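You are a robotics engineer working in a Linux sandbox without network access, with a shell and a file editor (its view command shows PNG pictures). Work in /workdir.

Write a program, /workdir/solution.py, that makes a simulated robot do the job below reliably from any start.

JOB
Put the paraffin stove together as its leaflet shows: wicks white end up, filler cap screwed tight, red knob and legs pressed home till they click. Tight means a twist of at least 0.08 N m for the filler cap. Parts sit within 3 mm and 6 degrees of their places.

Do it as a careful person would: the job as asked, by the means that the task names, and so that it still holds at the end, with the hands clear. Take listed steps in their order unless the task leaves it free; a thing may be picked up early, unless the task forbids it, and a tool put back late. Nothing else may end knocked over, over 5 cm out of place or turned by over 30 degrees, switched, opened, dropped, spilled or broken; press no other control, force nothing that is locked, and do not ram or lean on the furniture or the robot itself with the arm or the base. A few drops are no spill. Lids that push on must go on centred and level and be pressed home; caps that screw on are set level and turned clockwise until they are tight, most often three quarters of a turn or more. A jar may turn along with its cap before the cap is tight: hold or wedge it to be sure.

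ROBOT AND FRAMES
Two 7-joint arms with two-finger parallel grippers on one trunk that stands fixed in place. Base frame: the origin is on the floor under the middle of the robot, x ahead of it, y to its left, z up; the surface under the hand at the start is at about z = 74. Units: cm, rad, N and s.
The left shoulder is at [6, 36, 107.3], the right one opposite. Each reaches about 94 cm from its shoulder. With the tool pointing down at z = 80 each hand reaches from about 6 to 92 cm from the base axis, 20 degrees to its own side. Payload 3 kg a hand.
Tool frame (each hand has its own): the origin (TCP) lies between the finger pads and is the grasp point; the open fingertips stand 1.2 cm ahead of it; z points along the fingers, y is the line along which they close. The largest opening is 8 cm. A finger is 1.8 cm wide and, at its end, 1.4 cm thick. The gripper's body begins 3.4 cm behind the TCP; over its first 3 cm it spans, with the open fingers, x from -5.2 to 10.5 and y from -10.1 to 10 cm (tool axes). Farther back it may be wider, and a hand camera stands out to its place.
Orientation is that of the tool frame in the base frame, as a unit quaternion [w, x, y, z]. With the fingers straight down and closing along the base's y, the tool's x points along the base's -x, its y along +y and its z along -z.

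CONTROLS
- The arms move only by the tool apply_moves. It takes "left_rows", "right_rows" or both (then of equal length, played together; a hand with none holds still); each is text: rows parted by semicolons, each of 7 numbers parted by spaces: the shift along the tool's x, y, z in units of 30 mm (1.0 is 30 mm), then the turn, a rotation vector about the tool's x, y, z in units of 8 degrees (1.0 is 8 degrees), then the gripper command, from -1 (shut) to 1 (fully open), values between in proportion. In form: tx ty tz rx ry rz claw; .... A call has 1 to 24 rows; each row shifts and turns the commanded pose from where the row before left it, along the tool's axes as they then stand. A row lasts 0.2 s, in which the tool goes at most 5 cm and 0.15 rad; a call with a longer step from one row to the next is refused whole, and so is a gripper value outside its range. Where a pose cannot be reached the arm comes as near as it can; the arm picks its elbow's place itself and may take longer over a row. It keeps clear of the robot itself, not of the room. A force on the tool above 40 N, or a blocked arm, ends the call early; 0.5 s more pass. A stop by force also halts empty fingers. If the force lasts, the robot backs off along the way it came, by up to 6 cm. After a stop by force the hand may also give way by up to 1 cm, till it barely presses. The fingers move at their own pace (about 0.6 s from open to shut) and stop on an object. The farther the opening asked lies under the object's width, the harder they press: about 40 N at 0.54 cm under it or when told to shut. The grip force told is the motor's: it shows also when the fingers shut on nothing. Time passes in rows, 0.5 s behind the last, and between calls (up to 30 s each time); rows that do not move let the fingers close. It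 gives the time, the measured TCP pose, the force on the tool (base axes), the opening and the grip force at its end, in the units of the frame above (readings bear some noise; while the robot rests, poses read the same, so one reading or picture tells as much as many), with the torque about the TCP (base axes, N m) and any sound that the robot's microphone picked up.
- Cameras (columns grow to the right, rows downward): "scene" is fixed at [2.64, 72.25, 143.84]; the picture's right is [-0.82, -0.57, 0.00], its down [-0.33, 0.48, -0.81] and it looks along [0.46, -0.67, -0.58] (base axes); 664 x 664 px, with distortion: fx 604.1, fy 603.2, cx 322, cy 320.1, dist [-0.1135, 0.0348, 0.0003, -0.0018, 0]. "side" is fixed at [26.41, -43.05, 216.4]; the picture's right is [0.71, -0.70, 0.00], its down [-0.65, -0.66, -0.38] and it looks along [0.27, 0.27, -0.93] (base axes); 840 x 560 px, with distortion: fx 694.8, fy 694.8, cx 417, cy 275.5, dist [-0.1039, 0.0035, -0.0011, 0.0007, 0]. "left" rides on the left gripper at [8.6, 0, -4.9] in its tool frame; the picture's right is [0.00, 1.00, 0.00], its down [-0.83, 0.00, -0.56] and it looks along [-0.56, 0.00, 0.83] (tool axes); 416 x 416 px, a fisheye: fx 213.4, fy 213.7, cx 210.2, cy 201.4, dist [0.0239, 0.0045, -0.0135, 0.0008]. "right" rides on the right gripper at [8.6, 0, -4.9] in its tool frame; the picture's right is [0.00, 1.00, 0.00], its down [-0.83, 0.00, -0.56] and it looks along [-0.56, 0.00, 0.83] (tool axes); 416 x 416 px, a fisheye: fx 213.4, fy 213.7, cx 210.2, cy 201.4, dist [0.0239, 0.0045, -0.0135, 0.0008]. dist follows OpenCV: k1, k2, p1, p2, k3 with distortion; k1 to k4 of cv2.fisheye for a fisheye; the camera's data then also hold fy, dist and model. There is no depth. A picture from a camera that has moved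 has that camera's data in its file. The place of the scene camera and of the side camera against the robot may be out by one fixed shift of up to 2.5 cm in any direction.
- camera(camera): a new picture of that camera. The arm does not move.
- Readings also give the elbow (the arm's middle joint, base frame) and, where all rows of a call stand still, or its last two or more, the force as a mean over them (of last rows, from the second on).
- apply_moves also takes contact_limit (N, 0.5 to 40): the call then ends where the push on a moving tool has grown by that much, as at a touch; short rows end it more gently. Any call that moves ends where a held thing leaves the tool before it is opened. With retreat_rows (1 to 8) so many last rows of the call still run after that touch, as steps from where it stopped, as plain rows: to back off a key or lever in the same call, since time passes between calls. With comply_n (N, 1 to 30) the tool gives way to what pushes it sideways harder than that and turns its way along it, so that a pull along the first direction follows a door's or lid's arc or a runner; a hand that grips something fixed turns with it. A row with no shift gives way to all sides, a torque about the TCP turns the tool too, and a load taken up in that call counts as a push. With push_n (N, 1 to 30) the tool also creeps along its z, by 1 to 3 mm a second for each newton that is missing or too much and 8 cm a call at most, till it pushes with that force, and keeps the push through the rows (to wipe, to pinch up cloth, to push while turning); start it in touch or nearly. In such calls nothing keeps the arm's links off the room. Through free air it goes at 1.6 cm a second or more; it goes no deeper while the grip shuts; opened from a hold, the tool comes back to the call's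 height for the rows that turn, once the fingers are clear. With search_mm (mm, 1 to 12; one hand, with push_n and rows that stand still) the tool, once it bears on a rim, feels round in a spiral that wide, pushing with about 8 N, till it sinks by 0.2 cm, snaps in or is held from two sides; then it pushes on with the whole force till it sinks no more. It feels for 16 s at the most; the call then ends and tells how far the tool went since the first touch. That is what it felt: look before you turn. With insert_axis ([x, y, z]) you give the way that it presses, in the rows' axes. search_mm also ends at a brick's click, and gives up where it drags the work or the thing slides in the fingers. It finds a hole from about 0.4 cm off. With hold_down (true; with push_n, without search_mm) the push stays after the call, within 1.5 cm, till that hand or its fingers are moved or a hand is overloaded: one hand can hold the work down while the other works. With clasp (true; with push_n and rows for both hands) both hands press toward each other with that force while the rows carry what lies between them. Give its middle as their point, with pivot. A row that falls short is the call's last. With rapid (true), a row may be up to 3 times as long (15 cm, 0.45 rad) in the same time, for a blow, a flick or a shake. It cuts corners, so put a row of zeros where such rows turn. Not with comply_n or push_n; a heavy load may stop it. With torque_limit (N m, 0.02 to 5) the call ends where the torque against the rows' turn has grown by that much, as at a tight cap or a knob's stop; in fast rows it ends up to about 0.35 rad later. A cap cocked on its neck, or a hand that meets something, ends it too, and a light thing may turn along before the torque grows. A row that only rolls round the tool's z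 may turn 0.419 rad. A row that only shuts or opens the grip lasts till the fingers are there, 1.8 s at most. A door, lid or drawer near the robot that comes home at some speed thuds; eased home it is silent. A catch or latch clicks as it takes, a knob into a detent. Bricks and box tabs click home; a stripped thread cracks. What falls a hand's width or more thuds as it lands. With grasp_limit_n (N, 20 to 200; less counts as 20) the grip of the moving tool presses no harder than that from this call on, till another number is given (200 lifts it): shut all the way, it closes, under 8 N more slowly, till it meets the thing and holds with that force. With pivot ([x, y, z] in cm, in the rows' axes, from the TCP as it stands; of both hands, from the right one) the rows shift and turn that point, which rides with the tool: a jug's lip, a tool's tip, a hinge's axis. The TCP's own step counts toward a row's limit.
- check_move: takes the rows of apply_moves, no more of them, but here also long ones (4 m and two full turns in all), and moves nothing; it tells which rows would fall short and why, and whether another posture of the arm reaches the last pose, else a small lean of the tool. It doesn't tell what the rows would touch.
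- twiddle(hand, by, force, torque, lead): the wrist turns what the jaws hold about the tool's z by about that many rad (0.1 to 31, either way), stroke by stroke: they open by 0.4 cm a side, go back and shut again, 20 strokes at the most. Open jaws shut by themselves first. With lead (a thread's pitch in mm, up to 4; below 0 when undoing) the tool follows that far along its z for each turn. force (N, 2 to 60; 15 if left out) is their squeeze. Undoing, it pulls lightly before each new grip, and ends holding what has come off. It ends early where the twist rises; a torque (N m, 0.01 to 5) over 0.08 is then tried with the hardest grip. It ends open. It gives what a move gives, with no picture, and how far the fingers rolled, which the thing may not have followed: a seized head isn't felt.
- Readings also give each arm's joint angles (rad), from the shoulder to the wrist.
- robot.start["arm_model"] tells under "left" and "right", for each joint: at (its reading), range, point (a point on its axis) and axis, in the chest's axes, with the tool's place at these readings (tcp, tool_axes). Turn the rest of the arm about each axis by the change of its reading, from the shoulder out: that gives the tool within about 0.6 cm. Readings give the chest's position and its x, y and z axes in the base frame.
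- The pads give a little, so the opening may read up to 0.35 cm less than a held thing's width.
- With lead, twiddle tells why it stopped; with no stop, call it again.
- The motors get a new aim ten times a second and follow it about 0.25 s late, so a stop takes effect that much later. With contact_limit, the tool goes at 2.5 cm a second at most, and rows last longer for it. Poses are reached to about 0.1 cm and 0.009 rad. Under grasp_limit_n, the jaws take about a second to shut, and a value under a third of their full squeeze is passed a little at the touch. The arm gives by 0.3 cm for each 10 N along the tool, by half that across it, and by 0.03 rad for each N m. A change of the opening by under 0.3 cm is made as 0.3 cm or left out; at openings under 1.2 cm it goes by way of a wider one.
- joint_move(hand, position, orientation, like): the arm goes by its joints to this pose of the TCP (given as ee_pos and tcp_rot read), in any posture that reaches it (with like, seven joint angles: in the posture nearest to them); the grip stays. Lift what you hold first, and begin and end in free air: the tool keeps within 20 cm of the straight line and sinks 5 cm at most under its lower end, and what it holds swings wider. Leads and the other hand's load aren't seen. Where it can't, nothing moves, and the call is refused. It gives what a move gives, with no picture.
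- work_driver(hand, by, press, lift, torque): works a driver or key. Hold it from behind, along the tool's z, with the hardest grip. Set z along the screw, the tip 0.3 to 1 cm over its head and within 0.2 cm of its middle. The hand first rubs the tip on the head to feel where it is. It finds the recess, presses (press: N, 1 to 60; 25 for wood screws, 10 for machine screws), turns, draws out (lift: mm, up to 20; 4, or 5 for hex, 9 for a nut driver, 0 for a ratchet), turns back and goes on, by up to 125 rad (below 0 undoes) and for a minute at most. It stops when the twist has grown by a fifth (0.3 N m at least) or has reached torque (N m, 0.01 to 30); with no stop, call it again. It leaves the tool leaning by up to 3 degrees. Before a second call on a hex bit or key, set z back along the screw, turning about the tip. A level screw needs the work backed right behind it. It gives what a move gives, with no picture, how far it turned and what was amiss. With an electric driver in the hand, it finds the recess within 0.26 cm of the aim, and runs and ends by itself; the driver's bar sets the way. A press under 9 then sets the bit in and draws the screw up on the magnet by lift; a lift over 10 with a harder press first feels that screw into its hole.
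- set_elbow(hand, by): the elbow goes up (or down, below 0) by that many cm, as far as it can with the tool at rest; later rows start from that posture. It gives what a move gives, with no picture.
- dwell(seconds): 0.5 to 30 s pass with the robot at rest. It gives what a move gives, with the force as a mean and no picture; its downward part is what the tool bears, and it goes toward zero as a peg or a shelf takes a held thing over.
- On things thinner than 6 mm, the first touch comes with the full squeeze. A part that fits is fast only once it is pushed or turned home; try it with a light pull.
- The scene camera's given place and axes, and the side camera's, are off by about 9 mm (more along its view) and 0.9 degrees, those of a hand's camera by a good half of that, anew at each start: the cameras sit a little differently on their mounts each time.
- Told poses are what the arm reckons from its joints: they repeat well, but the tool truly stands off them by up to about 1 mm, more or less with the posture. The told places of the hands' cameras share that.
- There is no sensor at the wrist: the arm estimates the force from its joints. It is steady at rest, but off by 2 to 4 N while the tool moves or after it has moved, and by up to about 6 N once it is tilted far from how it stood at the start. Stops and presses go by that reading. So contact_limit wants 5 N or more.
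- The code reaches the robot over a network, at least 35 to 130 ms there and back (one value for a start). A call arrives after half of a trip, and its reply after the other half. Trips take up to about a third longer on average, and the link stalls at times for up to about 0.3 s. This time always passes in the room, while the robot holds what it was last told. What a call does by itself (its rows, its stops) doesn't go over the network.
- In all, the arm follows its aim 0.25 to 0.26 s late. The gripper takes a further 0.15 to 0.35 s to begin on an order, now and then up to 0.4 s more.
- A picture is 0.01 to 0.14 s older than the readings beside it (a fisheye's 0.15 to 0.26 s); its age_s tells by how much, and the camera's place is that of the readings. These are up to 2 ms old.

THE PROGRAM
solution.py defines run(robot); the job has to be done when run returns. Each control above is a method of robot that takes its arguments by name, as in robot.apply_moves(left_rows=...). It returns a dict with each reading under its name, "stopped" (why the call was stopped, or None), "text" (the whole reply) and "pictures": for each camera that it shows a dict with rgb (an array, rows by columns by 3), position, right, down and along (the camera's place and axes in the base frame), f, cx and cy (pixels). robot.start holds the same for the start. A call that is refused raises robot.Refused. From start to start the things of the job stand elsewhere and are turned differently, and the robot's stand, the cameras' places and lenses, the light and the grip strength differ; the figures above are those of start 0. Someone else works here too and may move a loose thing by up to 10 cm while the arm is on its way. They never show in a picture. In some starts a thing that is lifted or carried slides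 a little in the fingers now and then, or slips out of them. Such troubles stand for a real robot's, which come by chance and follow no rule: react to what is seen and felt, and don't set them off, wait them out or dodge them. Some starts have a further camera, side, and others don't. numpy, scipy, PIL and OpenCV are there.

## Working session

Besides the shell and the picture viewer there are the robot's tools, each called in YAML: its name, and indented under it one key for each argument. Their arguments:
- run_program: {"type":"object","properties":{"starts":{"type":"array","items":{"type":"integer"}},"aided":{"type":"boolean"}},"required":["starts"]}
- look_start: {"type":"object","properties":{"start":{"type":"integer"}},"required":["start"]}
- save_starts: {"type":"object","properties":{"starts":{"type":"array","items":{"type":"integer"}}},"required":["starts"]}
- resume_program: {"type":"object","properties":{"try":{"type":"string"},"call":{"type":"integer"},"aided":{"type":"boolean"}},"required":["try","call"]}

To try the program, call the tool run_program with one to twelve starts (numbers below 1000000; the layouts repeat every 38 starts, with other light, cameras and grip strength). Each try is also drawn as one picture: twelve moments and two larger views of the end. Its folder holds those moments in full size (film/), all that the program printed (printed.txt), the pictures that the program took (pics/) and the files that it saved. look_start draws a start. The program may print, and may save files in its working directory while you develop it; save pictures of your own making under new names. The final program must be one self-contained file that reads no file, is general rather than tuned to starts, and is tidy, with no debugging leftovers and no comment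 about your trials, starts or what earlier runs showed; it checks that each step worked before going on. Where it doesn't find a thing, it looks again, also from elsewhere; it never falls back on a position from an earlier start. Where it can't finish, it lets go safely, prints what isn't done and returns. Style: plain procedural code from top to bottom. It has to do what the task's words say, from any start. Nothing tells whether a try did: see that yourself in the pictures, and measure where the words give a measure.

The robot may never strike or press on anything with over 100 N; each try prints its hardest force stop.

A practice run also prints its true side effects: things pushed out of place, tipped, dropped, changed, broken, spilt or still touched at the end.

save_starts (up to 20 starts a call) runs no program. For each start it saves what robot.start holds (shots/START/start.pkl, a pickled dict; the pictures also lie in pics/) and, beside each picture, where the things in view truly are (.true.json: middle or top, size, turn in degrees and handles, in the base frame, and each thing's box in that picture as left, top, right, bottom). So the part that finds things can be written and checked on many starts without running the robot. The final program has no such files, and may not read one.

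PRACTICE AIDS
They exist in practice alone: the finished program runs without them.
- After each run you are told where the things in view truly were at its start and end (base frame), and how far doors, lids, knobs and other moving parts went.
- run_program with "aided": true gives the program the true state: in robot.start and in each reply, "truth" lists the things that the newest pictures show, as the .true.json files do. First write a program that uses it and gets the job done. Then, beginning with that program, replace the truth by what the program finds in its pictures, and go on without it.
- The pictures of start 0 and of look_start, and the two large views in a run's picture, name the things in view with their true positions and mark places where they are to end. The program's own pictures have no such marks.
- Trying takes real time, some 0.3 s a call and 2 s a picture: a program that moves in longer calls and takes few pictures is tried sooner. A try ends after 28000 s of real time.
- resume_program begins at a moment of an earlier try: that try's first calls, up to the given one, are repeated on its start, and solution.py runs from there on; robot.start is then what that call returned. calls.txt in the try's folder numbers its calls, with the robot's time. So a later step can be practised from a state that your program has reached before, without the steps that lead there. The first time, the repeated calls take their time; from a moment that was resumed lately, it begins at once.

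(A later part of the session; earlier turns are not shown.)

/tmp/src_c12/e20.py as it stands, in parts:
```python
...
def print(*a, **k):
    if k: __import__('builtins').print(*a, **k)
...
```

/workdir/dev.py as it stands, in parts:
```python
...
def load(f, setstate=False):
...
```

run_program:
  starts: [2079,2080,2081,2082,2083,2084,2085,2086,2087,2088,2089,2090]

```text
start 2079: the program ran to its end; ended at 1294 s after 600 calls; force stops 0; side effects: none; picture: runs/063_start2079/film.png
truly, at the start (base frame, cm): stove tank middle [66.0, -0.7, 79.1], turned -93.0 degrees; wick middle [56.1, -17.7, 77.5], turned -93.0 degrees; wick middle [55.9, -21.7, 77.5], turned -93.0 degrees; wick middle [55.6, -25.7, 77.5], turned -93.0 degrees; wick middle [55.4, -29.7, 77.5], turned -93.0 degrees; wick middle [61.1, -18.0, 77.5], turned -93.0 degrees; wick middle [60.9, -22.0, 77.5], turned -93.0 degrees; wick middle [60.6, -26.0, 77.5], turned -93.0 degrees; heat shield middle [82.3, -43.6, 79.5], turned 2.0 degrees; wick middle [60.4, -30.0, 77.5], turned -93.0 degrees; inner flame sleeve middle [61.2, -39.0, 79.5], turned -41.0 degrees; outer flame sleeve middle [72.8, -24.3, 79.3], turned -168.0 degrees; pan support middle [81.2, 31.9, 76.6], turned -53.0 degrees; stove leg middle [59.4, 33.2, 81.5], turned -93.0 degrees; stove leg middle [59.1, 27.7, 81.5], turned -93.0 degrees; filler cap middle [53.2, 24.0, 75.5], turned -71.0 degrees
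truly, at the end (base frame, cm): stove tank middle [66.0, -0.8, 79.1], turned -93.0 degrees; wick middle [64.8, 2.9, 83.9], turned -123.0 degrees; wick middle [62.6, 0.9, 83.9], turned -73.0 degrees; wick middle [62.4, -2.0, 83.9], turned -77.0 degrees; wick middle [64.3, -4.3, 83.9], turned -26.0 degrees; wick middle [67.8, 2.8, 83.9], turned -126.0 degrees; wick middle [69.7, 0.5, 83.9], turned -36.0 degrees; wick middle [69.5, -2.4, 83.9], turned -60.0 degrees; heat shield middle [66.0, -0.8, 86.3], turned 28.0 degrees; wick middle [67.3, -4.4, 83.9], turned -62.0 degrees; inner flame sleeve middle [66.1, -0.7, 85.9], turned -11.0 degrees; outer flame sleeve middle [66.1, -0.8, 85.7], turned -161.0 degrees; pan support middle [66.0, -0.8, 92.9], turned -93.0 degrees; stove leg middle [56.9, -0.2, 86.7], turned -47.0 degrees; stove leg middle [71.1, 6.9, 86.7], turned -155.0 degrees; filler cap middle [59.1, -8.2, 81.4], turned 31.0 degrees
The stove is put together.

start 2080: the program ran to its end; ended at 1337 s after 644 calls; force stops 0; side effects: none; picture: runs/063_start2080/film.png
truly, at the start (base frame, cm): stove tank middle [60.2, 1.9, 79.1], turned -91.0 degrees; wick middle [51.0, -15.5, 77.5], turned -91.0 degrees; wick middle [51.0, -19.5, 77.5], turned -91.0 degrees; wick middle [50.9, -23.5, 77.5], turned -91.0 degrees; wick middle [50.9, -27.5, 77.5], turned -91.0 degrees; wick middle [56.0, -15.5, 77.5], turned -91.0 degrees; wick middle [56.0, -19.5, 77.5], turned -91.0 degrees; wick middle [55.9, -23.5, 77.5], turned -91.0 degrees; heat shield middle [75.5, -37.6, 79.8], turned 165.0 degrees; wick middle [55.9, -27.5, 77.5], turned -91.0 degrees; inner flame sleeve middle [54.5, -36.5, 79.5], turned -128.0 degrees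; outer flame sleeve middle [82.0, -4.0, 79.0], turned 80.0 degrees; pan support middle [72.4, 39.2, 76.6], turned -122.0 degrees; stove leg middle [52.1, 35.5, 81.5], turned -91.0 degrees; stove leg middle [52.0, 30.0, 81.5], turned -91.0 degrees; filler cap middle [54.7, 20.2, 76.1], turned 115.0 degrees
truly, at the end (base frame, cm): stove tank middle [60.2, 1.9, 79.1], turned -91.0 degrees; wick middle [58.7, 5.5, 83.9], turned -122.0 degrees; wick middle [56.6, 3.4, 83.9], turned -81.0 degrees; wick middle [56.5, 0.4, 83.9], turned -75.0 degrees; wick middle [58.6, -1.7, 83.9], turned -24.0 degrees; wick middle [61.7, 5.4, 83.9], turned -78.0 degrees; wick middle [63.8, 3.3, 83.9], turned -64.0 degrees; wick middle [63.7, 0.3, 83.9], turned -66.0 degrees; heat shield middle [60.2, 1.9, 86.3], turned -163.0 degrees; wick middle [61.6, -1.7, 83.9], turned -53.0 degrees; inner flame sleeve middle [60.2, 1.9, 85.9], turned -96.0 degrees; outer flame sleeve middle [60.2, 1.9, 85.7], turned 99.0 degrees; pan support middle [60.2, 1.9, 92.9], turned 149.0 degrees; stove leg middle [51.0, 2.0, 86.7], turned -50.0 degrees; stove leg middle [64.9, 9.8, 86.7], turned -152.0 degrees; filler cap middle [53.5, -5.9, 81.4], turned 84.0 degrees
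Trying again: the filler cap is not where it was
The stove is put together.

start 2081: the program ran to its end; ended at 1239 s after 592 calls; force stops 0; side effects: none; picture: runs/063_start2081/film.png
truly, at the start (base frame, cm): stove tank middle [58.4, 2.4, 79.1], turned -88.0 degrees; wick middle [40.7, -15.9, 77.5], turned -92.0 degrees; wick middle [40.5, -19.9, 77.5], turned -92.0 degrees; wick middle [40.4, -23.9, 77.5], turned -92.0 degrees; wick middle [40.3, -27.9, 77.5], turned -92.0 degrees; wick middle [45.7, -16.0, 77.5], turned -92.0 degrees; wick middle [45.5, -20.0, 77.5], turned -92.0 degrees; wick middle [45.4, -24.0, 77.5], turned -92.0 degrees; heat shield middle [64.6, -39.9, 79.7], turned 25.0 degrees; wick middle [45.3, -28.0, 77.5], turned -92.0 degrees; inner flame sleeve middle [45.9, -35.0, 79.5], turned -96.0 degrees; outer flame sleeve middle [63.1, -17.5, 79.3], turned -92.0 degrees; pan support middle [61.9, 39.6, 76.6], turned 171.0 degrees; stove leg middle [42.6, 35.1, 81.5], turned -92.0 degrees; stove leg middle [42.4, 29.6, 81.5], turned -92.0 degrees; filler cap middle [40.6, 9.7, 76.1], turned 79.0 degrees
truly, at the end (base frame, cm): stove tank middle [58.5, 2.4, 79.1], turned -88.0 degrees; wick middle [56.8, 5.9, 83.9], turned -27.0 degrees; wick middle [62.2, 1.0, 83.9], turned -64.0 degrees; wick middle [54.9, 0.7, 83.9], turned -63.0 degrees; wick middle [57.1, -1.3, 83.9], turned -42.0 degrees; wick middle [59.8, 6.0, 83.9], turned -73.0 degrees; wick middle [62.0, 4.0, 83.9], turned -64.0 degrees; wick middle [54.8, 3.7, 83.9], turned -77.0 degrees; heat shield middle [58.4, 2.3, 86.3], turned 53.0 degrees; wick middle [60.1, -1.2, 83.9], turned -119.0 degrees; inner flame sleeve middle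 [58.5, 2.3, 85.9], turned -61.0 degrees; outer flame sleeve middle [58.5, 2.3, 85.7], turned -83.0 degrees; pan support middle [58.5, 2.4, 92.9], turned 152.0 degrees; stove leg middle [49.3, 2.0, 86.7], turned -48.0 degrees; stove leg middle [62.8, 10.5, 86.7], turned -147.0 degrees; filler cap middle [52.2, -5.7, 81.3], turned 148.0 degrees
The stove is put together.

start 2082: the program ran to its end; ended at 1283 s after 611 calls; force stops 0; side effects: none; picture: runs/063_start2082/film.png
truly, at the start (base frame, cm): stove tank middle [55.2, 6.3, 79.1], turned -90.0 degrees; wick middle [46.2, -11.2, 77.5], turned -90.0 degrees; wick middle [46.3, -15.2, 77.5], turned -90.0 degrees; wick middle [46.3, -19.2, 77.5], turned -90.0 degrees; wick middle [46.3, -23.2, 77.5], turned -90.0 degrees; wick middle [51.2, -11.2, 77.5], turned -90.0 degrees; wick middle [51.3, -15.2, 77.5], turned -90.0 degrees; wick middle [51.3, -19.2, 77.5], turned -90.0 degrees; heat shield middle [67.4, -24.7, 80.0], turned 77.0 degrees; wick middle [51.3, -23.2, 77.5], turned -90.0 degrees; inner flame sleeve middle [52.8, -30.8, 79.5], turned -34.0 degrees; outer flame sleeve middle [76.7, -6.7, 79.1], turned 70.0 degrees; pan support middle [68.2, 31.5, 76.6], turned -6.0 degrees; stove leg middle [46.5, 39.8, 81.5], turned -90.0 degrees; stove leg middle [46.5, 34.3, 81.5], turned -90.0 degrees; filler cap middle [40.9, 43.1, 75.6], turned 85.0 degrees
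truly, at the end (base frame, cm): stove tank middle [55.2, 6.3, 79.1], turned -90.0 degrees; wick middle [53.7, 9.9, 83.9], turned 7.0 degrees; wick middle [51.6, 7.8, 83.9], turned -98.0 degrees; wick middle [51.6, 4.8, 83.9], turned -70.0 degrees; wick middle [53.7, 2.7, 83.9], turned -44.0 degrees; wick middle [56.7, 9.9, 83.9], turned -73.0 degrees; wick middle [58.8, 7.8, 83.9], turned -90.0 degrees; wick middle [58.8, 4.8, 83.9], turned -97.0 degrees; heat shield middle [55.2, 6.3, 86.3], turned 103.0 degrees; wick middle [56.7, 2.7, 83.9], turned -140.0 degrees; inner flame sleeve middle [55.2, 6.3, 85.9], turned 1.0 degrees; outer flame sleeve middle [55.2, 6.3, 85.7], turned 49.0 degrees; pan support middle [55.2, 6.3, 92.9], turned -90.0 degrees; stove leg middle [46.0, 6.3, 86.7], turned -48.0 degrees; stove leg middle [59.8, 14.3, 86.7], turned -151.0 degrees; filler cap middle [48.6, -1.5, 81.4], turned 158.0 degrees
The stove is put together.

start 2083: the program ran to its end; ended at 1260 s after 600 calls; force stops 0; side effects: none; picture: runs/063_start2083/film.png
truly, at the start (base frame, cm): stove tank middle [55.1, -5.3, 79.1], turned -93.0 degrees; wick middle [45.3, -22.3, 77.5], turned -93.0 degrees; wick middle [45.1, -26.3, 77.5], turned -93.0 degrees; wick middle [44.9, -30.3, 77.5], turned -93.0 degrees; wick middle [44.7, -34.3, 77.5], turned -93.0 degrees; wick middle [50.2, -22.5, 77.5], turned -93.0 degrees; wick middle [50.1, -26.5, 77.5], turned -93.0 degrees; wick middle [49.9, -30.5, 77.5], turned -93.0 degrees; heat shield middle [64.1, -46.0, 80.0], turned -150.0 degrees; wick middle [49.7, -34.5, 77.5], turned -93.0 degrees; inner flame sleeve middle [41.4, -45.2, 79.5], turned -46.0 degrees; outer flame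 sleeve middle [77.7, 3.1, 79.0], turned -77.0 degrees; pan support middle [61.9, 29.4, 76.6], turned 93.0 degrees; stove leg middle [48.3, 28.6, 81.5], turned -93.0 degrees; stove leg middle [48.0, 23.1, 81.5], turned -93.0 degrees; filler cap middle [44.0, 27.6, 76.1], turned 102.0 degrees
truly, at the end (base frame, cm): stove tank middle [55.1, -5.3, 79.1], turned -93.0 degrees; wick middle [53.8, -1.6, 83.9], turned -7.0 degrees; wick middle [51.6, -3.6, 83.9], turned -69.0 degrees; wick middle [51.4, -6.5, 83.9], turned -54.0 degrees; wick middle [53.5, -8.8, 83.9], turned 26.0 degrees; wick middle [56.8, -1.7, 83.9], turned -74.0 degrees; wick middle [58.8, -3.9, 83.9], turned -63.0 degrees; wick middle [58.7, -6.9, 83.9], turned -73.0 degrees; heat shield middle [55.1, -5.3, 86.3], turned -112.0 degrees; wick middle [56.4, -8.9, 83.9], turned -38.0 degrees; inner flame sleeve middle [55.2, -5.2, 85.9], turned 3.0 degrees; outer flame sleeve middle [55.2, -5.2, 85.7], turned -57.0 degrees; pan support middle [55.1, -5.3, 92.9], turned 27.0 degrees; stove leg middle [46.0, -4.8, 86.7], turned -52.0 degrees; stove leg middle [60.1, 2.5, 86.7], turned -147.0 degrees; filler cap middle [48.2, -12.7, 81.3], turned 143.0 degrees
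The stove is put together.

start 2084: the program ran to its end; ended at 1306 s after 618 calls; force stops 0; side effects: none; picture: runs/063_start2084/film.png
truly, at the start (base frame, cm): stove tank middle [71.9, -0.7, 79.1], turned -7.0 degrees; wick middle [52.3, -19.6, 77.5], turned -92.0 degrees; wick middle [52.1, -23.6, 77.5], turned -92.0 degrees; wick middle [51.9, -27.6, 77.5], turned -92.0 degrees; wick middle [51.8, -31.6, 77.5], turned -92.0 degrees; wick middle [57.3, -19.8, 77.5], turned -92.0 degrees; wick middle [57.1, -23.8, 77.5], turned -92.0 degrees; wick middle [56.9, -27.8, 77.5], turned -92.0 degrees; heat shield middle [76.1, -42.3, 79.8], turned 30.0 degrees; wick middle [56.8, -31.8, 77.5], turned -92.0 degrees; inner flame sleeve middle [57.1, -40.5, 79.5], turned -112.0 degrees; outer flame sleeve middle [74.7, -21.6, 79.3], turned -92.0 degrees; pan support middle [72.6, 34.1, 76.6], turned 62.0 degrees; stove leg middle [54.9, 31.3, 81.5], turned -92.0 degrees; stove leg middle [54.7, 25.8, 81.5], turned -92.0 degrees; filler cap middle [48.6, 17.6, 75.5], turned -177.0 degrees
truly, at the end (base frame, cm): stove tank middle [71.9, -0.7, 79.1], turned -7.0 degrees; wick middle [70.9, 3.1, 83.9], turned -130.0 degrees; wick middle [68.5, 1.2, 83.9], turned -79.0 degrees; wick middle [68.1, -1.7, 83.9], turned -75.0 degrees; wick middle [69.9, -4.1, 83.9], turned -33.0 degrees; wick middle [73.8, 2.7, 83.9], turned -72.0 degrees; wick middle [75.6, 0.3, 83.9], turned -76.0 degrees; wick middle [75.3, -2.6, 83.9], turned -69.0 degrees; heat shield middle [71.8, -0.7, 86.3], turned 55.0 degrees; wick middle [72.9, -4.5, 83.9], turned -67.0 degrees; inner flame sleeve middle [71.9, -0.7, 85.9], turned -78.0 degrees; outer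 flame sleeve middle [71.9, -0.7, 85.7], turned -86.0 degrees; pan support middle [71.9, -0.7, 93.0], turned -7.0 degrees; stove leg middle [64.5, 4.9, 86.7], turned -88.0 degrees; stove leg middle [80.4, 2.8, 86.7], turned 157.0 degrees; filler cap middle [78.8, -8.2, 81.4], turned 122.0 degrees
The stove is put together.

start 2085: the program ran to its end; ended at 1411 s after 654 calls; force stops 0; side effects: none; picture: runs/063_start2085/film.png
truly, at the start (base frame, cm): stove tank middle [51.7, -0.8, 79.1], turned -93.0 degrees; wick middle [41.7, -17.8, 77.5], turned -93.0 degrees; wick middle [41.5, -21.8, 77.5], turned -93.0 degrees; wick middle [41.3, -25.8, 77.5], turned -93.0 degrees; wick middle [41.1, -29.8, 77.5], turned -93.0 degrees; wick middle [46.7, -18.1, 77.5], turned -93.0 degrees; wick middle [46.5, -22.1, 77.5], turned -93.0 degrees; wick middle [46.3, -26.1, 77.5], turned -93.0 degrees; heat shield middle [61.8, -42.9, 80.0], turned 64.0 degrees; wick middle [46.1, -30.1, 77.5], turned -93.0 degrees; inner flame sleeve middle [38.2, -40.4, 79.5], turned 137.0 degrees; outer flame sleeve middle [69.5, -23.2, 79.3], turned 64.0 degrees; pan support middle [61.7, 32.3, 76.6], turned 88.0 degrees; stove leg middle [45.1, 33.1, 81.5], turned -93.0 degrees; stove leg middle [44.8, 27.6, 81.5], turned -93.0 degrees; filler cap middle [38.4, 15.6, 75.5], turned -64.0 degrees
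truly, at the end (base frame, cm): stove tank middle [51.8, -0.9, 79.1], turned -93.0 degrees; wick middle [50.5, 2.8, 83.9], turned 16.0 degrees; wick middle [48.3, 0.8, 83.9], turned -103.0 degrees; wick middle [48.1, -2.2, 83.9], turned -79.0 degrees; wick middle [50.1, -4.4, 83.9], turned -23.0 degrees; wick middle [53.5, 2.6, 83.9], turned -74.0 degrees; wick middle [55.4, 0.4, 83.9], turned -70.0 degrees; wick middle [55.3, -2.6, 83.9], turned -77.0 degrees; heat shield middle [51.7, -0.9, 86.3], turned 101.0 degrees; wick middle [53.0, -4.6, 83.9], turned -32.0 degrees; inner flame sleeve middle [51.8, -0.9, 85.9], turned -153.0 degrees; outer flame sleeve middle [51.8, -0.9, 85.7], turned 87.0 degrees; pan support middle [51.8, -0.9, 92.9], turned 27.0 degrees; stove leg middle [42.6, -0.4, 86.7], turned -47.0 degrees; stove leg middle [56.8, 6.8, 86.7], turned -148.0 degrees; filler cap middle [44.8, -8.4, 81.4], turned -19.0 degrees
The stove is put together.

start 2086: the program ran to its end; ended at 1327 s after 619 calls; force stops 0; side effects: none; picture: runs/063_start2086/film.png
truly, at the start (base frame, cm): stove tank middle [66.8, 7.2, 79.1], turned -88.0 degrees; wick middle [58.5, -10.6, 77.5], turned -88.0 degrees; wick middle [58.7, -14.6, 77.5], turned -88.0 degrees; wick middle [58.8, -18.6, 77.5], turned -88.0 degrees; wick middle [59.0, -22.6, 77.5], turned -88.0 degrees; wick middle [63.5, -10.4, 77.5], turned -88.0 degrees; wick middle [63.7, -14.4, 77.5], turned -88.0 degrees; wick middle [63.8, -18.4, 77.5], turned -88.0 degrees; heat shield middle [76.1, -32.0, 80.0], turned 159.0 degrees; wick middle [64.0, -22.4, 77.5], turned -88.0 degrees; inner flame sleeve middle [56.7, -31.3, 79.5], turned -111.0 degrees; outer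 flame sleeve middle [85.5, -11.9, 79.3], turned -86.0 degrees; pan support middle [81.4, 40.2, 76.6], turned 51.0 degrees; stove leg middle [57.0, 40.4, 81.5], turned -88.0 degrees; stove leg middle [57.2, 34.9, 81.5], turned -88.0 degrees; filler cap middle [63.5, 34.6, 76.1], turned 91.0 degrees
truly, at the end (base frame, cm): stove tank middle [66.9, 7.2, 79.1], turned -88.0 degrees; wick middle [65.2, 10.7, 83.9], turned -123.0 degrees; wick middle [63.3, 8.5, 83.9], turned -75.0 degrees; wick middle [63.4, 5.5, 83.9], turned -52.0 degrees; wick middle [65.6, 3.5, 83.9], turned 23.0 degrees; wick middle [68.2, 10.8, 83.9], turned -128.0 degrees; wick middle [70.4, 8.8, 83.9], turned -56.0 degrees; wick middle [70.6, 5.8, 83.9], turned -96.0 degrees; heat shield middle [66.9, 7.1, 86.3], turned 176.0 degrees; wick middle [68.5, 3.6, 83.9], turned -6.0 degrees; inner flame sleeve middle [67.0, 7.2, 85.9], turned -83.0 degrees; outer flame sleeve middle [66.9, 7.2, 85.7], turned -108.0 degrees; pan support middle [66.9, 7.2, 93.0], turned 33.0 degrees; stove leg middle [57.7, 6.8, 86.7], turned -50.0 degrees; stove leg middle [71.2, 15.3, 86.7], turned -143.0 degrees; filler cap middle [60.7, -0.9, 81.4], turned 140.0 degrees
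The stove is put together.

start 2087: the program ran to its end; ended at 1244 s after 588 calls; force stops 0; side effects: none; picture: runs/063_start2087/film.png
truly, at the start (base frame, cm): stove tank middle [49.7, 6.0, 79.1], turned -90.0 degrees; wick middle [40.7, -11.4, 77.5], turned -90.0 degrees; wick middle [40.7, -15.4, 77.5], turned -90.0 degrees; wick middle [40.6, -19.4, 77.5], turned -90.0 degrees; wick middle [40.6, -23.4, 77.5], turned -90.0 degrees; wick middle [45.7, -11.5, 77.5], turned -90.0 degrees; wick middle [45.7, -15.5, 77.5], turned -90.0 degrees; wick middle [45.6, -19.5, 77.5], turned -90.0 degrees; heat shield middle [62.1, -38.8, 79.7], turned 3.0 degrees; wick middle [45.6, -23.5, 77.5], turned -90.0 degrees; inner flame sleeve middle [40.0, -29.3, 79.5], turned -31.0 degrees; outer flame sleeve middle [69.0, -18.1, 79.3], turned -144.0 degrees; pan support middle [65.3, 32.9, 76.6], turned 99.0 degrees; stove leg middle [41.4, 39.6, 81.5], turned -90.0 degrees; stove leg middle [41.4, 34.1, 81.5], turned -90.0 degrees; filler cap middle [48.6, 21.3, 76.1], turned 166.0 degrees
truly, at the end (base frame, cm): stove tank middle [49.7, 6.0, 79.1], turned -90.0 degrees; wick middle [48.3, 9.6, 83.9], turned 9.0 degrees; wick middle [46.1, 7.5, 83.9], turned -65.0 degrees; wick middle [46.1, 4.5, 83.9], turned -68.0 degrees; wick middle [48.2, 2.4, 83.9], turned -9.0 degrees; wick middle [51.2, 9.6, 83.9], turned -76.0 degrees; wick middle [53.4, 7.4, 83.9], turned -65.0 degrees; wick middle [53.4, 4.5, 83.9], turned -70.0 degrees; heat shield middle [49.7, 6.0, 86.3], turned 48.0 degrees; wick middle [51.2, 2.4, 83.9], turned -126.0 degrees; inner flame sleeve middle [49.8, 6.0, 85.9], turned 1.0 degrees; outer flame sleeve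 middle [49.8, 6.0, 85.7], turned -124.0 degrees; pan support middle [49.7, 5.9, 93.0], turned 30.0 degrees; stove leg middle [40.5, 6.0, 86.7], turned -48.0 degrees; stove leg middle [54.4, 13.9, 86.7], turned -147.0 degrees; filler cap middle [43.2, -1.8, 81.4], turned 130.0 degrees
The stove is put together.

start 2088: the program ran to its end; ended at 1300 s after 615 calls; force stops 0; side effects: none; picture: runs/063_start2088/film.png
truly, at the start (base frame, cm): stove tank middle [52.9, -0.1, 79.1], turned -86.0 degrees; wick middle [45.0, -18.1, 77.5], turned -86.0 degrees; wick middle [45.3, -22.1, 77.5], turned -86.0 degrees; wick middle [45.5, -26.1, 77.5], turned -86.0 degrees; wick middle [45.8, -30.1, 77.5], turned -86.0 degrees; wick middle [50.0, -17.8, 77.5], turned -86.0 degrees; wick middle [50.3, -21.8, 77.5], turned -86.0 degrees; wick middle [50.5, -25.8, 77.5], turned -86.0 degrees; heat shield middle [67.8, -43.9, 79.8], turned 72.0 degrees; wick middle [50.8, -29.8, 77.5], turned -86.0 degrees; inner flame sleeve middle [45.1, -35.7, 79.5], turned 159.0 degrees; outer flame sleeve middle [59.7, -20.6, 79.3], turned 60.0 degrees; pan support middle [67.2, 29.3, 76.6], turned -159.0 degrees; stove leg middle [42.2, 32.8, 81.5], turned -86.0 degrees; stove leg middle [42.5, 27.3, 81.5], turned -86.0 degrees; filler cap middle [37.3, 19.2, 75.5], turned -64.0 degrees
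truly, at the end (base frame, cm): stove tank middle [52.8, -0.2, 79.1], turned -86.0 degrees; wick middle [51.1, 3.3, 83.9], turned 9.0 degrees; wick middle [49.1, 1.1, 83.9], turned -52.0 degrees; wick middle [49.3, -1.9, 83.9], turned -47.0 degrees; wick middle [51.5, -3.8, 83.9], turned -2.0 degrees; wick middle [54.1, 3.5, 83.9], turned -136.0 degrees; wick middle [56.3, 1.5, 83.9], turned 10.0 degrees; heat shield middle [52.8, -0.2, 86.3], turned 101.0 degrees; wick middle [54.6, -3.6, 83.9], turned -7.0 degrees; inner flame sleeve middle [52.9, -0.2, 85.9], turned -167.0 degrees; outer flame sleeve middle [52.9, -0.2, 85.7], turned 73.0 degrees; pan support middle [52.8, -0.2, 93.0], turned 153.0 degrees; stove leg middle [43.6, -0.7, 86.7], turned 156.0 degrees; stove leg middle [56.9, 8.1, 86.7], turned -130.0 degrees; filler cap middle [46.8, -8.4, 81.4], turned -8.0 degrees; stove leg middle [57.9, -7.8, 86.7], turned -109.0 degrees
The stove is put together.

start 2089: the program ran to its end; ended at 1274 s after 606 calls; force stops 0; side effects: none; picture: runs/063_start2089/film.png
truly, at the start (base frame, cm): stove tank middle [60.4, -10.4, 79.1], turned -90.0 degrees; wick middle [51.3, -27.9, 77.5], turned -90.0 degrees; wick middle [51.3, -31.9, 77.5], turned -90.0 degrees; wick middle [51.3, -35.9, 77.5], turned -90.0 degrees; wick middle [51.3, -39.9, 77.5], turned -90.0 degrees; wick middle [56.3, -27.9, 77.5], turned -90.0 degrees; wick middle [56.3, -31.9, 77.5], turned -90.0 degrees; wick middle [56.3, -35.9, 77.5], turned -90.0 degrees; heat shield middle [76.2, -50.1, 79.7], turned 70.0 degrees; wick middle [56.3, -39.9, 77.5], turned -90.0 degrees; inner flame sleeve middle [50.5, -51.2, 79.5], turned -92.0 degrees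; outer flame sleeve middle [82.6, -1.9, 79.0], turned -77.0 degrees; pan support middle [76.8, 20.2, 76.6], turned -176.0 degrees; stove leg middle [51.9, 23.1, 81.5], turned -90.0 degrees; stove leg middle [51.9, 17.6, 81.5], turned -90.0 degrees; filler cap middle [46.3, 8.7, 75.5], turned 20.0 degrees
truly, at the end (base frame, cm): stove tank middle [60.4, -10.5, 79.1], turned -90.0 degrees; wick middle [58.9, -6.8, 83.9], turned -100.0 degrees; wick middle [56.8, -8.9, 83.9], turned -69.0 degrees; wick middle [56.8, -11.9, 83.9], turned -66.0 degrees; wick middle [58.9, -14.1, 83.9], turned -128.0 degrees; wick middle [61.9, -6.8, 83.9], turned -75.0 degrees; wick middle [64.0, -8.9, 83.9], turned -54.0 degrees; heat shield middle [60.3, -10.5, 86.3], turned 108.0 degrees; wick middle [61.9, -14.0, 83.9], turned -45.0 degrees; inner flame sleeve middle [60.5, -10.4, 85.9], turned -46.0 degrees; outer flame sleeve middle [60.4, -10.5, 85.7], turned -48.0 degrees; pan support middle [60.4, -10.5, 92.9], turned 150.0 degrees; stove leg middle [51.2, -10.4, 86.7], turned 168.0 degrees; stove leg middle [65.0, -2.5, 86.7], turned -134.0 degrees; filler cap middle [53.8, -18.3, 81.4], turned 40.0 degrees; stove leg middle [65.0, -18.4, 86.7], turned -53.0 degrees
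The stove is put together.

start 2090: the program ran to its end; ended at 1853 s after 826 calls; force stops 0; side effects: none; picture: runs/063_start2090/film.png
truly, at the start (base frame, cm): stove tank middle [68.9, 7.3, 79.1], turned -3.0 degrees; wick middle [46.1, -14.4, 77.5], turned -93.0 degrees; wick middle [45.9, -18.4, 77.5], turned -93.0 degrees; wick middle [45.7, -22.4, 77.5], turned -93.0 degrees; wick middle [45.5, -26.4, 77.5], turned -93.0 degrees; wick middle [51.1, -14.6, 77.5], turned -93.0 degrees; wick middle [50.9, -18.6, 77.5], turned -93.0 degrees; wick middle [50.7, -22.6, 77.5], turned -93.0 degrees; heat shield middle [60.5, -33.1, 80.0], turned -178.0 degrees; wick middle [50.5, -26.6, 77.5], turned -93.0 degrees; inner flame sleeve middle [79.2, -31.7, 76.8], turned -96.0 degrees; outer flame sleeve middle [68.5, -16.5, 79.3], turned -93.0 degrees; pan support middle [69.6, 34.3, 76.6], turned -21.0 degrees; stove leg middle [48.9, 36.5, 81.5], turned -93.0 degrees; stove leg middle [48.7, 31.0, 81.5], turned -93.0 degrees; filler cap middle [43.4, 36.3, 75.6], turned 132.0 degrees
truly, at the end (base frame, cm): stove tank middle [69.0, 7.3, 79.1], turned -3.0 degrees; wick middle [67.7, 11.0, 83.9], turned -35.0 degrees; wick middle [65.4, 9.0, 83.9], turned -82.0 degrees; wick middle [65.3, 6.0, 83.9], turned -71.0 degrees; wick middle [67.3, 3.8, 83.9], turned -72.0 degrees; wick middle [70.6, 10.9, 83.9], turned -60.0 degrees; wick middle [72.6, 8.6, 83.9], turned -71.0 degrees; wick middle [72.5, 5.7, 83.9], turned -89.0 degrees; heat shield middle [65.6, -32.0, 80.0], turned -178.0 degrees; wick middle [70.3, 3.7, 83.9], turned -154.0 degrees; inner flame sleeve middle [79.2, -31.7, 76.8], turned -96.0 degrees;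 outer flame sleeve middle [68.5, -16.5, 79.3], turned -93.0 degrees; pan support middle [69.6, 34.3, 76.6], turned -21.0 degrees; stove leg middle [48.9, 36.5, 81.5], turned -93.0 degrees; stove leg middle [48.7, 31.0, 81.5], turned -93.0 degrees; filler cap middle [76.5, 0.4, 81.4], turned -101.0 degrees
Trying again: the right hand did not get to its place
Trying again: there is no way to take the inner sleeve
Trying again: there is no way to take the inner sleeve
Trying again: there is no way to take the inner sleeve
Trying again: there is no way to take the inner sleeve
Trying again: there is no way to take the inner sleeve
Stopped: too many tries have failed
Not done: inner sleeve, outer sleeve, heat shield, leg, leg, leg, pan support
```

View /workdir/runs/063_start2090/film/11_1853s.png

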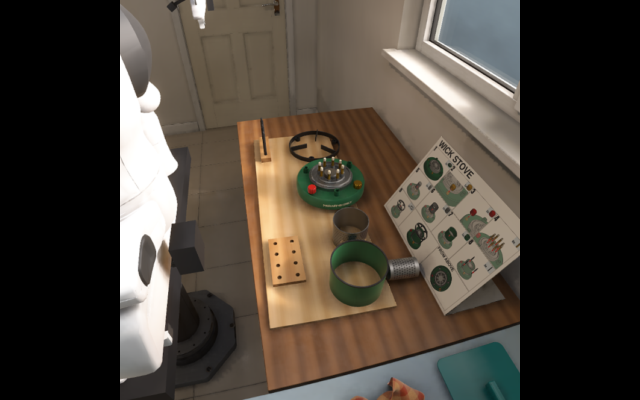

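```bash
cd /workdir; ls runs/063_start2090/film; cat src/h_plan.py; ./build.sh dbg
```

```text
00_0s.png
01_61s.png
02_115s.png
03_201s.png
04_285s.png
05_454s.png
06_628s.png
07_910s.png
08_1064s.png
09_1313s.png
10_1536s.png
11_1853s.png
# ---------------------------------------------------------------- choosing a grip
# A grip is the tool's pose in the frame of the part; the tool may lean about the line along which the fingers close.

def grip_of(beside, height, lean, back, roll=0.0):
    R = DOWN @ turn([0.0, lean, 0.0]) @ spun(roll)
    return vec(*beside, height) - back * R[:, 2], R


def shallowness(name, height, lying):
    """A cost for grips that take in less of a part than the best one does, or in which a lying leg would sag."""
    short = abs(height - (7.0 if lying and name == 'leg' else PARTS[name]['grips'][0]))
    return short + 4.0 * short ** 2 * (name in SQUAT)


def grips_for(name, source, target):
    """The ways to hold a part, as (cost, beside, height, lean, back, roll), the cheapest first."""
    part = PARTS[name]
    lying = [tilt_of(pose) > 1.0 for pose in (source, target)]
    heights, backs = part['grips'], (0.0, 0.25, 0.5, 0.8) if any(lying) or name in SQUAT else (0.0,)
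    if any(lying) and name in RACKED:
        heights, backs = part['level_grips'], (0.0, 0.5, 0.9, 1.1, 1.2, 1.3, 1.4, 1.5, 1.6, 1.68)
    besides = [(0, 0), (0.45, 0), (-0.45, 0)] if name in SQUAT + RACKED and not any(lying) else part.get('beside', [(0, 0)])
    if all(lying):
        shifts = [0.0] + [-1.3, 1.0] * (name in RACKED) + [-3.3, 2.8, -5.2, 4.2] * (name == 'leg')
        heights = [part['height'] / 2 + shift for shift in shifts]
        leans = [(2.0 * abs(lean), math.pi / 2 + lean) for lean in [0.0, -0.3, 0.3, -0.6, 0.6] + [-0.9, 0.9] * (name == 'leg')]
    elif any(lying):
        leans = [(0.0, lean) for lean in (0.8, 0.95, 1.1, 1.3)] + [(0.0, 0.6)] * lying[1]
    else:
        leans = [(2.0 * lean, lean) for lean in (0.0, 0.15, 0.3, 0.5)]
        leans += [(2.0 * lean + 3.0 * (name not in RACKED), lean) for lean in (0.7, 0.9) if name not in SQUAT]
    aside = [0.0, 0.5, 0.5] if name in SQUAT else [0.0, 5.0, 5.0] if name in RACKED else [0.0, 0.1, 0.2, 0.3]
    grips = {(cost + extra + shallowness(name, height + back, any(lying)), beside, height, sign * lean, back, 0.0)
             for cost, lean in leans for sign in (-1, 1) for height in heights
             for extra, beside in zip(aside, besides) for back in backs if (back - 1.2) * abs(math.tan(lean)) <= 0.5}
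    if all(lying) and part['height'] < 6.0:
        grips |= {(2.0 + back / 2 + abs(y), (0, y), heights[0], math.pi / 2, back, math.pi / 2) for y in (0.0, -0.5, 0.5)
                  for back in (0.4, 0.8, 0.9, 1.0, 1.1, 1.2, 1.3, 1.6, 1.9) if back < 0.85 + part['radius']}
    if all(lying) and name == 'wick':
        grips |= {(2.0 + cost + back / 2 + 2.0 * abs(roll), (0, 0), heights[0], lean, back, roll) for cost, lean in leans
                  for back in (0.9, 1.1, 1.2) for roll in (-0.65, -0.35, 0.35, 0.65)}
    return sorted(grips)


def pose_cost(hand, pose, gap, solids, own):
    """How awkward a pose is; the fingers, open by gap, have to get there from above past the part's own solids."""
    if pose[1][2, 2] > -0.22 or abs(pose[1][2, 1]) > 0.65 or not 21.5 < stretch(hand, pose) < 71.3:
        return math.inf
    twist = abs(yaw_and_lean(hand, pose)[0] - easy_yaw(hand, pose[0]))
    if twist > 2.5 or bend(hand, pose) < -0.3:
        return math.inf
    tips = distances(placed(raised(pose, 0.35), fingers(gap)), solids).min() if gap else 1.0
    lowest = distances(placed(pose, fingers(gap)), solids).min() if tips < 0.6 else 0.2
    inside = placed(pose, corners((-0.8, 0.8), np.linspace(-0.5, 0.5, 9) * (gap or 0.0), (0.9,)))
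    if lowest < 0.03 or gap and ((distances(inside, solids) < 0.03) & (distances(inside, own) > 0.05)).any():
        return math.inf
    if gap and distances(np.vstack([placed(raised(pose, 0.7 * k), fingers(gap)) for k in range(1, 5)]), own).min() < 0.15:
        return math.inf
    body, near_part = body_room(hand, pose, solids), body_room(hand, pose, own)
    if body < 0.4 or near_part < 0.25:
        return math.inf
    from_trunk = pose[0][0] - 20.7 * pose[1][0, 2]
    strain = (0.25 * max(0.0, abs(stretch(hand, pose) - 46.5) - 20.5) + 2.0 * max(0.0, 0.4 - bend(hand, pose))
              + 0.1 * twist ** 2 + 0.4 * angle(-UP, pose[1][:, 2]) + 0.3 * max(0.0, 27.0 - from_trunk))
    return (strain + 3.0 * max(0.0, 0.6 - tips) + 1.5 * max(0.0, 1.5 - body) + max(0.0, 0.8 - near_part)
            + 15.0 * max(0.0, 0.15 - lowest))


def tried_before(pose):
    """A cost for poses like those that have led to trouble with this part."""
    return sum(max(0.0, 1.5 - 2.0 * norm(turn_of(R.T @ pose[1]))) for p, R in state['tried'] if norm(p - pose[0]) < 2.0)


def ways_to_hold(hand, name, pose, grip, gap, solids, sweeps=(0.0,)):
    """The three best turns of a grip about the part's axis, as (cost, pose of the tool)."""
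    own = np.array(solids_of(name, pose))
    spins = (np.arange(3) + 0.5) * THIRD if name == 'pan support' else np.arange(36) * math.pi / 18
    if name == 'pan support' and grip[0][0] < 0:
        spins = spins + math.pi
    ways = []
    for spin in spins:
        poses = [compose((pose[0], pose[1] @ spun(spin - sweep)), grip) for sweep in sweeps]
        ways.append((max(pose_cost(hand, each, gap, solids, own) for each in poses) + tried_before(poses[0]), poses[0]))
    return sorted((way for way in ways if way[0] < math.inf), key=lambda way: way[0])[:3]


def width_in(name, turned=DOWN):
    """How wide a part is between the fingers, with the tool turned so in the part's frame; it may be held by its ends."""
    return PARTS[name]['height' if abs(turned[2, 1]) > 0.7 else 'width']


def open_gap(name, turned=DOWN):
    askew = abs(turned[2, 1]) * (abs(turned[2, 1]) < 0.7)
    return min(8.0, width_in(name, turned) + 2.5 * askew + (1.7 if name in SQUAT + RACKED else 3.0))


def ways_home(hand, name, home, grip, solids):
    """The walls of the sleeves leave no more room between them than the fingers take."""
    return ways_to_hold(hand, name, home, grip, None if 'wall' in PARTS[name] else PARTS[name]['width'] + 1.0, solids)


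def ways_down(hand, name, target, beside, height, lean, back, roll, solids):
    """The ways to set a part down; fingers that closed on it askew have turned it square.

    A squat part may be let go a little short of its resting pose, since it tips the rest of the way.
    """
    lying, roll = tilt_of(target) > 1.0, roll * (roll > 1.0)
    plumb = math.copysign(lying * math.pi / 2, lean)
    for left in (0.0, 0.15, 0.3) + (0.45, 0.62) * (not lying) if name in SQUAT else (0.0,):
        grip = grip_of(beside, height, lean + np.clip(plumb - lean, -left, left), back, roll)
        rest = raised(target, PARTS[name]['radius'] * math.sin(left))
        ways = ways_to_hold(hand, name, rest, grip, width_in(name, grip[1]) + 1.0, solids)
        if ways or left >= abs(plumb - lean):
            return [(cost + 2.0 * left, pose) for cost, pose in ways]
    return []


def plans(name, source, target, final, known=None):
    """Ways to take a part from one pose to another, as (cost, hand, grip, pick pose, put pose), the best first.

    known keeps the ways of picking it up from one call to the next.
    """
    solids, found, known = room(source), [], {} if known is None else known
    if tilt_of(source) > 2.4:
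        source, target = flipped(name, source), flipped(name, target)
    for cost, *hold in grips_for(name, source, target):
        grip = grip_of(*hold)
        if len(found) > 12 and cost > min(plan[0] for plan in found):
            break
        for hand in SIDE:
            if (hand, *hold) not in known:
                known[(hand, *hold)] = ways_to_hold(hand, name, source, grip, open_gap(name, grip[1]), solids)
            picks = known[(hand, *hold)]
            if picks:
                puts = ways_home(hand, name, target, grip, solids) if final else ways_down(hand, name, target, *hold, solids)
                found += [(cost + a + b + 0.01 * norm(pick[0] - shoulder(hand)), hand, grip, pick, put)
                          for a, pick in picks for b, put in puts]
    return sorted(found, key=lambda plan: plan[0])


def way_home(hand, item):
    """The tool's pose for the seat, with the part held as it is."""
    name, inside = state['held']
    grip = inverse(inside)
    if name == 'pan support':
        grip = compose((0 * UP, spun(-bearing(grip[0]))), grip)
    for _, put in ways_home(hand, name, home_of(item), grip, room()):
        if in_reach(hand, [raised(put, PARTS[name]['hover']), put]):
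            return put
    raise Trouble('the %s cannot reach its place as it is held' % name)


def hover_over(name, source, pick):
    """The pose over the grip at which the fingers are clear of the part."""
    top = placed(source, hull_of(name))[:, 2].max()
    return raised(pick, top + 2.0 - placed(pick, fingers(open_gap(name, source[1].T @ pick[1])))[:, 2].min())


def get_ready(hand, pose):
    """Brings both arms to where the reach to a pose can be checked."""
    if norm((pose[0] - shoulder(OTHER[hand]))[:2]) < 32.0:
        state['held high'].add(OTHER[hand])
    use(hand)
    if is_aloft(tool(hand)) and norm(tool(hand)[0] - aloft(hand, pose)[0]) > 5.0:
        go(hand, aloft(hand, pose))


def workable(name, source, found, hover):
    """The first of the plans whose whole way the arm can go."""
    for plan in found[:40]:
        _, hand, grip, pick, put = plan
        over, load = hover_over(name, source, pick), placed(inverse(grip), hull_of(name))
        way = route(hand, pick, raised(put, hover), np.vstack([fingers(width_in(name, grip[1])), load]), room(source))
        get_ready(hand, pick)
        if in_reach(hand, [raised(over, max(0.0, CRUISE + 3.0 - over[0][2])), pick, *way[1::2], put]):
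            return plan
    return None


def free_spots(name, source):
    """Free places on the board that both hands can get at, the best first."""
    part = PARTS[name]
    size = part['radius'] if name in SQUAT or tilt_of(source) < 1.0 else math.hypot(part['radius'], part['height'] / 2)
    size = min(size, 2.5) if name in RACKED else size
    xs, ys = (np.arange(size + 2.0 - half, half - size - 2.0, 1.5) for half in BOARD_HALF)
    points = placed(state['board'], corners(xs, ys, (1.0,)))
    space = distances(points, room(source)[2:]) - size
    far = np.max([np.linalg.norm(points - shoulder(hand), axis=1) for hand in SIDE], 0)
    scores = np.minimum(space, 6.0) - 0.3 * np.maximum(far, 70.0) - 0.02 * np.linalg.norm(points - source[0], axis=1)
    spots = []
    for k in np.argsort(-scores):
        if space[k] > 1.2 and len(spots) < 16 and all(norm(points[k] - spot) > 6.0 for spot in spots):
            spots.append(points[k])
    return [at_height(spot, BOARD) for spot in spots]


def lies_free(name, pose, solids):
    hull = placed(pose, hull_of(name))
    return distances(hull, solids[2:]).min() > 1.0 and max(past_edge(point)[0] for point in hull) < -1.0


def leads_on(item, target, spots):
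    """Tells whether a part that rests at the target can be taken to the stove or, if squat and lying, stood up."""
    name, known = item[0], {}
    if name in SQUAT and tilt_of(target) > 1.0:
        return any(plans(name, target, (spot, EYE), False, known) for spot in spots[:4])
    return any(plan[0] < 9.0 for plan in plans(name, target, home_of(item), True))


def lies_open(name, pose, solids):
    """Tells whether a lying part is easy to take from straight above."""
    grip = grip_of((0, 0), PARTS[name]['height'] / 2, math.pi / 2, max(0.0, 1.45 - PARTS[name]['radius']))
    return any(cost < 1.5 for hand in SIDE for cost, _ in ways_to_hold(hand, name, pose, grip, open_gap(name), solids))


def plan_rest(item, source):
    """A plan that sets the part down on the board, on its way to the stove or at least in the open, and its pose there."""
    name, spots, solids, known = item[0], free_spots(item[0], source), room(source), {}
    standing = [[(spot, EYE)] for spot in spots]
    lying = [[lying_pose(name, spot, k * math.pi / 6) for k in range(12)] for spot in spots]
    lying = [[pose for pose in poses if lies_free(name, pose, solids)] for poses in lying]
    if tilt_of(source) > 2.4:
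        choices = lying + [[flipped(name, (spot, EYE))] for spot in spots if norm(spot - source[0]) > 8.0]
    elif tilt_of(source) > 1.0 or name in RACKED:
        choices = standing * (name in SQUAT) + lying
    else:
        choices = standing
    passed = []
    for targets in choices:
        options = [(plans(name, source, target, False, known), target) for target in targets]
        for found, target in sorted((option for option in options if option[0]), key=lambda option: option[0][0][0]):
            plan = (tilt_of(source) > 2.4 or leads_on(item, target, spots)) and workable(name, source, found, 3.0)
            if plan:
                return [(plan, target)]
            passed += [(found, target)] * (tilt_of(target) > 1.0 and norm(target[0] - source[0]) > 8.0)
    for found, target in passed:
        plan = lies_open(name, target, solids) and workable(name, source, found, 3.0)
        if plan:
            return [(plan, target)]
    return []


def can_take(name, pose, solids):
    grips = [grip_of(*hold) for _, *hold in grips_for(name, pose, pose)]
    return any(ways_to_hold(hand, name, pose, grip, open_gap(name, grip[1]), solids)
               for grip in grips[:40] + [grip for grip in grips if abs(grip[1][2, 1]) > 0.1] for hand in SIDE)


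def slides(name, source, solids):
    """The straight, free ways to where a part could be gripped, with its poses there; a lying one slides along its axis."""
    middle, heading, lying = middle_of(name, source), bearing(source[1][:, 2]), 0.6 < tilt_of(source) < 2.4
    found = []
    for way in [flat(heading + a) for a in np.arange(0.0, 6.2, math.pi if lying else math.pi / 6)]:
        places = []
        for length in np.arange(2.0, 17.0, 1.5):
            point = middle + way * length
            target = lying_pose(name, point, heading) if lying else (source[0] + way * length, source[1])
            if (past_edge(point)[0] > max(-1.0, past_edge(middle)[0]) or len(places) == 3
                    or distances(placed(raised(target, 0.3), hull_of(name)), solids).min() < -0.15):
                break
            places += [(way * length, target)] * can_take(name, target, solids)
        found += [(3.0 / (k + 1) + 0.1 * norm(place[0]), *place) for k, place in enumerate(places)]
    return sorted(found, key=lambda slide: slide[0])


def presses(name, source, way, solids):
    """The poses in which the shut fingers can press on a part and draw it along, as (cost, hand, pose), the best first."""
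    part, own, found = PARTS[name], np.array(solids_of(name, source)), []
    touches = [(0.0, 0.6), (0.15, 0.5), (0.3, -0.9), (0.6, -0.9)]
    touches += [(-lean, -x) for lean, x in touches] + [(0.0, 0.0)]
    rise = part['radius'] if 0.6 < tilt_of(source) < 2.4 else part['height'] / 2
    for shift in [shift for shift in (0.0, -2.2, 2.2, -4.4, 4.4) if abs(shift) < 0.36 * part['height']]:
        top = middle_of(name, source) + source[1][:, 2] * shift + UP * rise
        for hand, yaw, (lean, x) in itertools.product(SIDE, np.arange(24) * math.pi / 12, touches):
            R = upright(yaw) @ turn([0.0, lean, 0.0])
            poses = [(top - R @ [x, 0.0, 1.2] + way * share, R) for share in np.linspace(0.0, 1.0, 5)]
            if distances(np.vstack([placed(pose, fingers(0.0)) for pose in poses]), solids).min() > 0.3:
                cost = max(pose_cost(hand, pose, 0.0, solids, own) for pose in poses) + tried_before(poses[0])
                cost += abs(lean) + 0.2 * abs(x) + 0.05 * abs(shift) + 0.5 * (hand != nearer_hand(top))
                found.append((cost, hand, poses[0]))
    return sorted((entry for entry in found if entry[0] < math.inf), key=lambda entry: entry[0])


def plan_slide(name, source):
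    """A way to draw a part clear of what keeps the hand from it, as (hand, pose of the tool, way, the part's new pose)."""
    solids = room(source)
    for _, way, target in slides(name, source, solids) if name in RACKED + SQUAT or 'lying' in PARTS[name] else ():
        for _, hand, pose in presses(name, source, way, solids)[:8]:
            end = pose[0] + way, pose[1]
            get_ready(hand, end)
            if in_reach(hand, [raised(pose, 15.0), pose, end, raised(end, 15.0)]):
                return hand, pose, way, target
    raise Trouble('there is no way to take the %s' % name)
```

run_program:
  starts: [2090]
  aided: true

```text
start 2090: the program ran to its end; ended at 1380 s after 691 calls; force stops 0; side effects: none; picture: runs/064_start2090/film.png
truly, at the start (base frame, cm): stove tank middle [68.9, 7.3, 79.1], turned -3.0 degrees; wick middle [46.1, -14.4, 77.5], turned -93.0 degrees; wick middle [45.9, -18.4, 77.5], turned -93.0 degrees; wick middle [45.7, -22.4, 77.5], turned -93.0 degrees; wick middle [45.5, -26.4, 77.5], turned -93.0 degrees; wick middle [51.1, -14.6, 77.5], turned -93.0 degrees; wick middle [50.9, -18.6, 77.5], turned -93.0 degrees; wick middle [50.7, -22.6, 77.5], turned -93.0 degrees; heat shield middle [60.5, -33.1, 80.0], turned -178.0 degrees; wick middle [50.5, -26.6, 77.5], turned -93.0 degrees; inner flame sleeve middle [79.2, -31.7, 76.8], turned -96.0 degrees; outer flame sleeve middle [68.5, -16.5, 79.3], turned -93.0 degrees; pan support middle [69.6, 34.3, 76.6], turned -21.0 degrees; stove leg middle [48.9, 36.5, 81.5], turned -93.0 degrees; stove leg middle [48.7, 31.0, 81.5], turned -93.0 degrees; filler cap middle [43.4, 36.3, 75.6], turned 132.0 degrees
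truly, at the end (base frame, cm): stove tank middle [69.0, 7.3, 79.1], turned -3.0 degrees; wick middle [67.6, 11.0, 83.9], turned -35.0 degrees; wick middle [65.4, 9.0, 83.9], turned -86.0 degrees; wick middle [65.3, 6.0, 83.9], turned -73.0 degrees; wick middle [67.3, 3.8, 83.9], turned -69.0 degrees; wick middle [70.6, 10.9, 83.9], turned -60.0 degrees; wick middle [72.7, 8.6, 83.9], turned -70.0 degrees; wick middle [72.5, 5.7, 83.9], turned -87.0 degrees; heat shield middle [69.0, 7.3, 86.3], turned -150.0 degrees; wick middle [70.3, 3.6, 83.9], turned -162.0 degrees; inner flame sleeve middle [69.0, 7.4, 85.9], turned 124.0 degrees; outer flame sleeve middle [69.0, 7.4, 85.7], turned -82.0 degrees; pan support middle [69.0, 7.3, 92.9], turned -3.0 degrees; stove leg middle [61.2, 12.3, 86.7], turned -80.0 degrees; stove leg middle [77.1, 11.6, 86.7], turned 176.0 degrees; filler cap middle [76.5, 0.4, 81.4], turned -106.0 degrees
The stove is put together.
```

```bash
cd /workdir; cp /tmp/final_063.py solution.py; grep -n "PLAN ('inner" -B6 -A8 runs/064_start2090/log.txt | cut -c1-180; python3 - <<'E'
import glob,json,os
fs=sorted(glob.glob('/workdir/runs/063_start2090/pics/*.json'),key=lambda f:int(os.path.basename(f).split('_')[0]))
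for i,f in enumerate(fs):
    j=json.load(open(f))
    if j['position'][1]<-22 and j['position'][0]>60: print(i,os.path.basename(f)[:-5],j['position'],end=' | ')
    if i>135: break
E
```

```text
173- 957 p91 down [ 0.02  0.06 -0.01]
174- 977 p94 stock inner sleeve [47.83, -6.75, 78.02] t1.57 q0.71 s0.61; [38.16, -7.74, 74.0] t0.00 q0.18 s0.31;
175- 985 p95 end -1 0.0 0.153 0.39
176- 985 p95 end -1 8.6 0.122 0.0
177- 995 p96 end 1 0.0 0.311 0.0
178- 995 p96 end 1 8.6 0.038 0.34
179: 995 p96 PLAN ('inner sleeve', 0) right cost 3.42 src [47.83 -6.75 78.02] tilt 1.57 grip [-0.65  0.    7.67] lean 0.95 yaws 0.93 1.87 stretch 60.9 64.7
180-1009 p97 pick inner sleeve [47.8  -6.68 78.03] shift [-0.04  0.07  0.  ] 0.75
181-1017 p97 grip 5.59
182-1028 p99 held [0.11 0.01 0.02] [-0.    0.02  0.  ] 0.7
183-1028 p99 tank [69.03  7.33 75.19] shift [ 0.05  0.   -0.  ] -0.0049 0.69
184-1034 p99   spy over [([68.9, 7.4, 87.8], 1)] thought [68.98  7.3  87.8 ] [([68.9, 7.4, 79.1], -3.0)]
185-1037 p99 touch [ 0.02 -0.04  0.04]
186-1045 p101 tank [69.    7.32 75.19] shift [-0.03 -0.01 -0.01] 0.0063 0.71
187-1045 p101 home [0.03 0.04 0.06] 0.011 0.57 0.0
16 042_right [71.02, -46.66, 105.82] | 17 044_right [67.31, -22.35, 105.89] | 89 455_right [73.82, -26.08, 92.13] | 90 458_right [74.0, -37.52, 92.2] | 91 462_right [85.25, -35.92, 92.11] | 92 464_right [91.63, -33.22, 95.59] | 93 468_right [65.94, -30.3, 88.63] | 94 473_right [70.6, -28.91, 89.09] | 102 502_right [67.3, -43.37, 105.91] | 119 548_right [74.34, -26.02, 92.15] | 120 551_right [74.53, -37.41, 92.19] | 121 554_right [85.68, -35.97, 94.15] | 122 557_right [66.45, -30.39, 93.62] | 123 562_right [91.07, -33.17, 94.61] | 131 584_right [71.36, -51.71, 105.92] | 132 586_right [68.56, -26.6, 105.84] | 
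```

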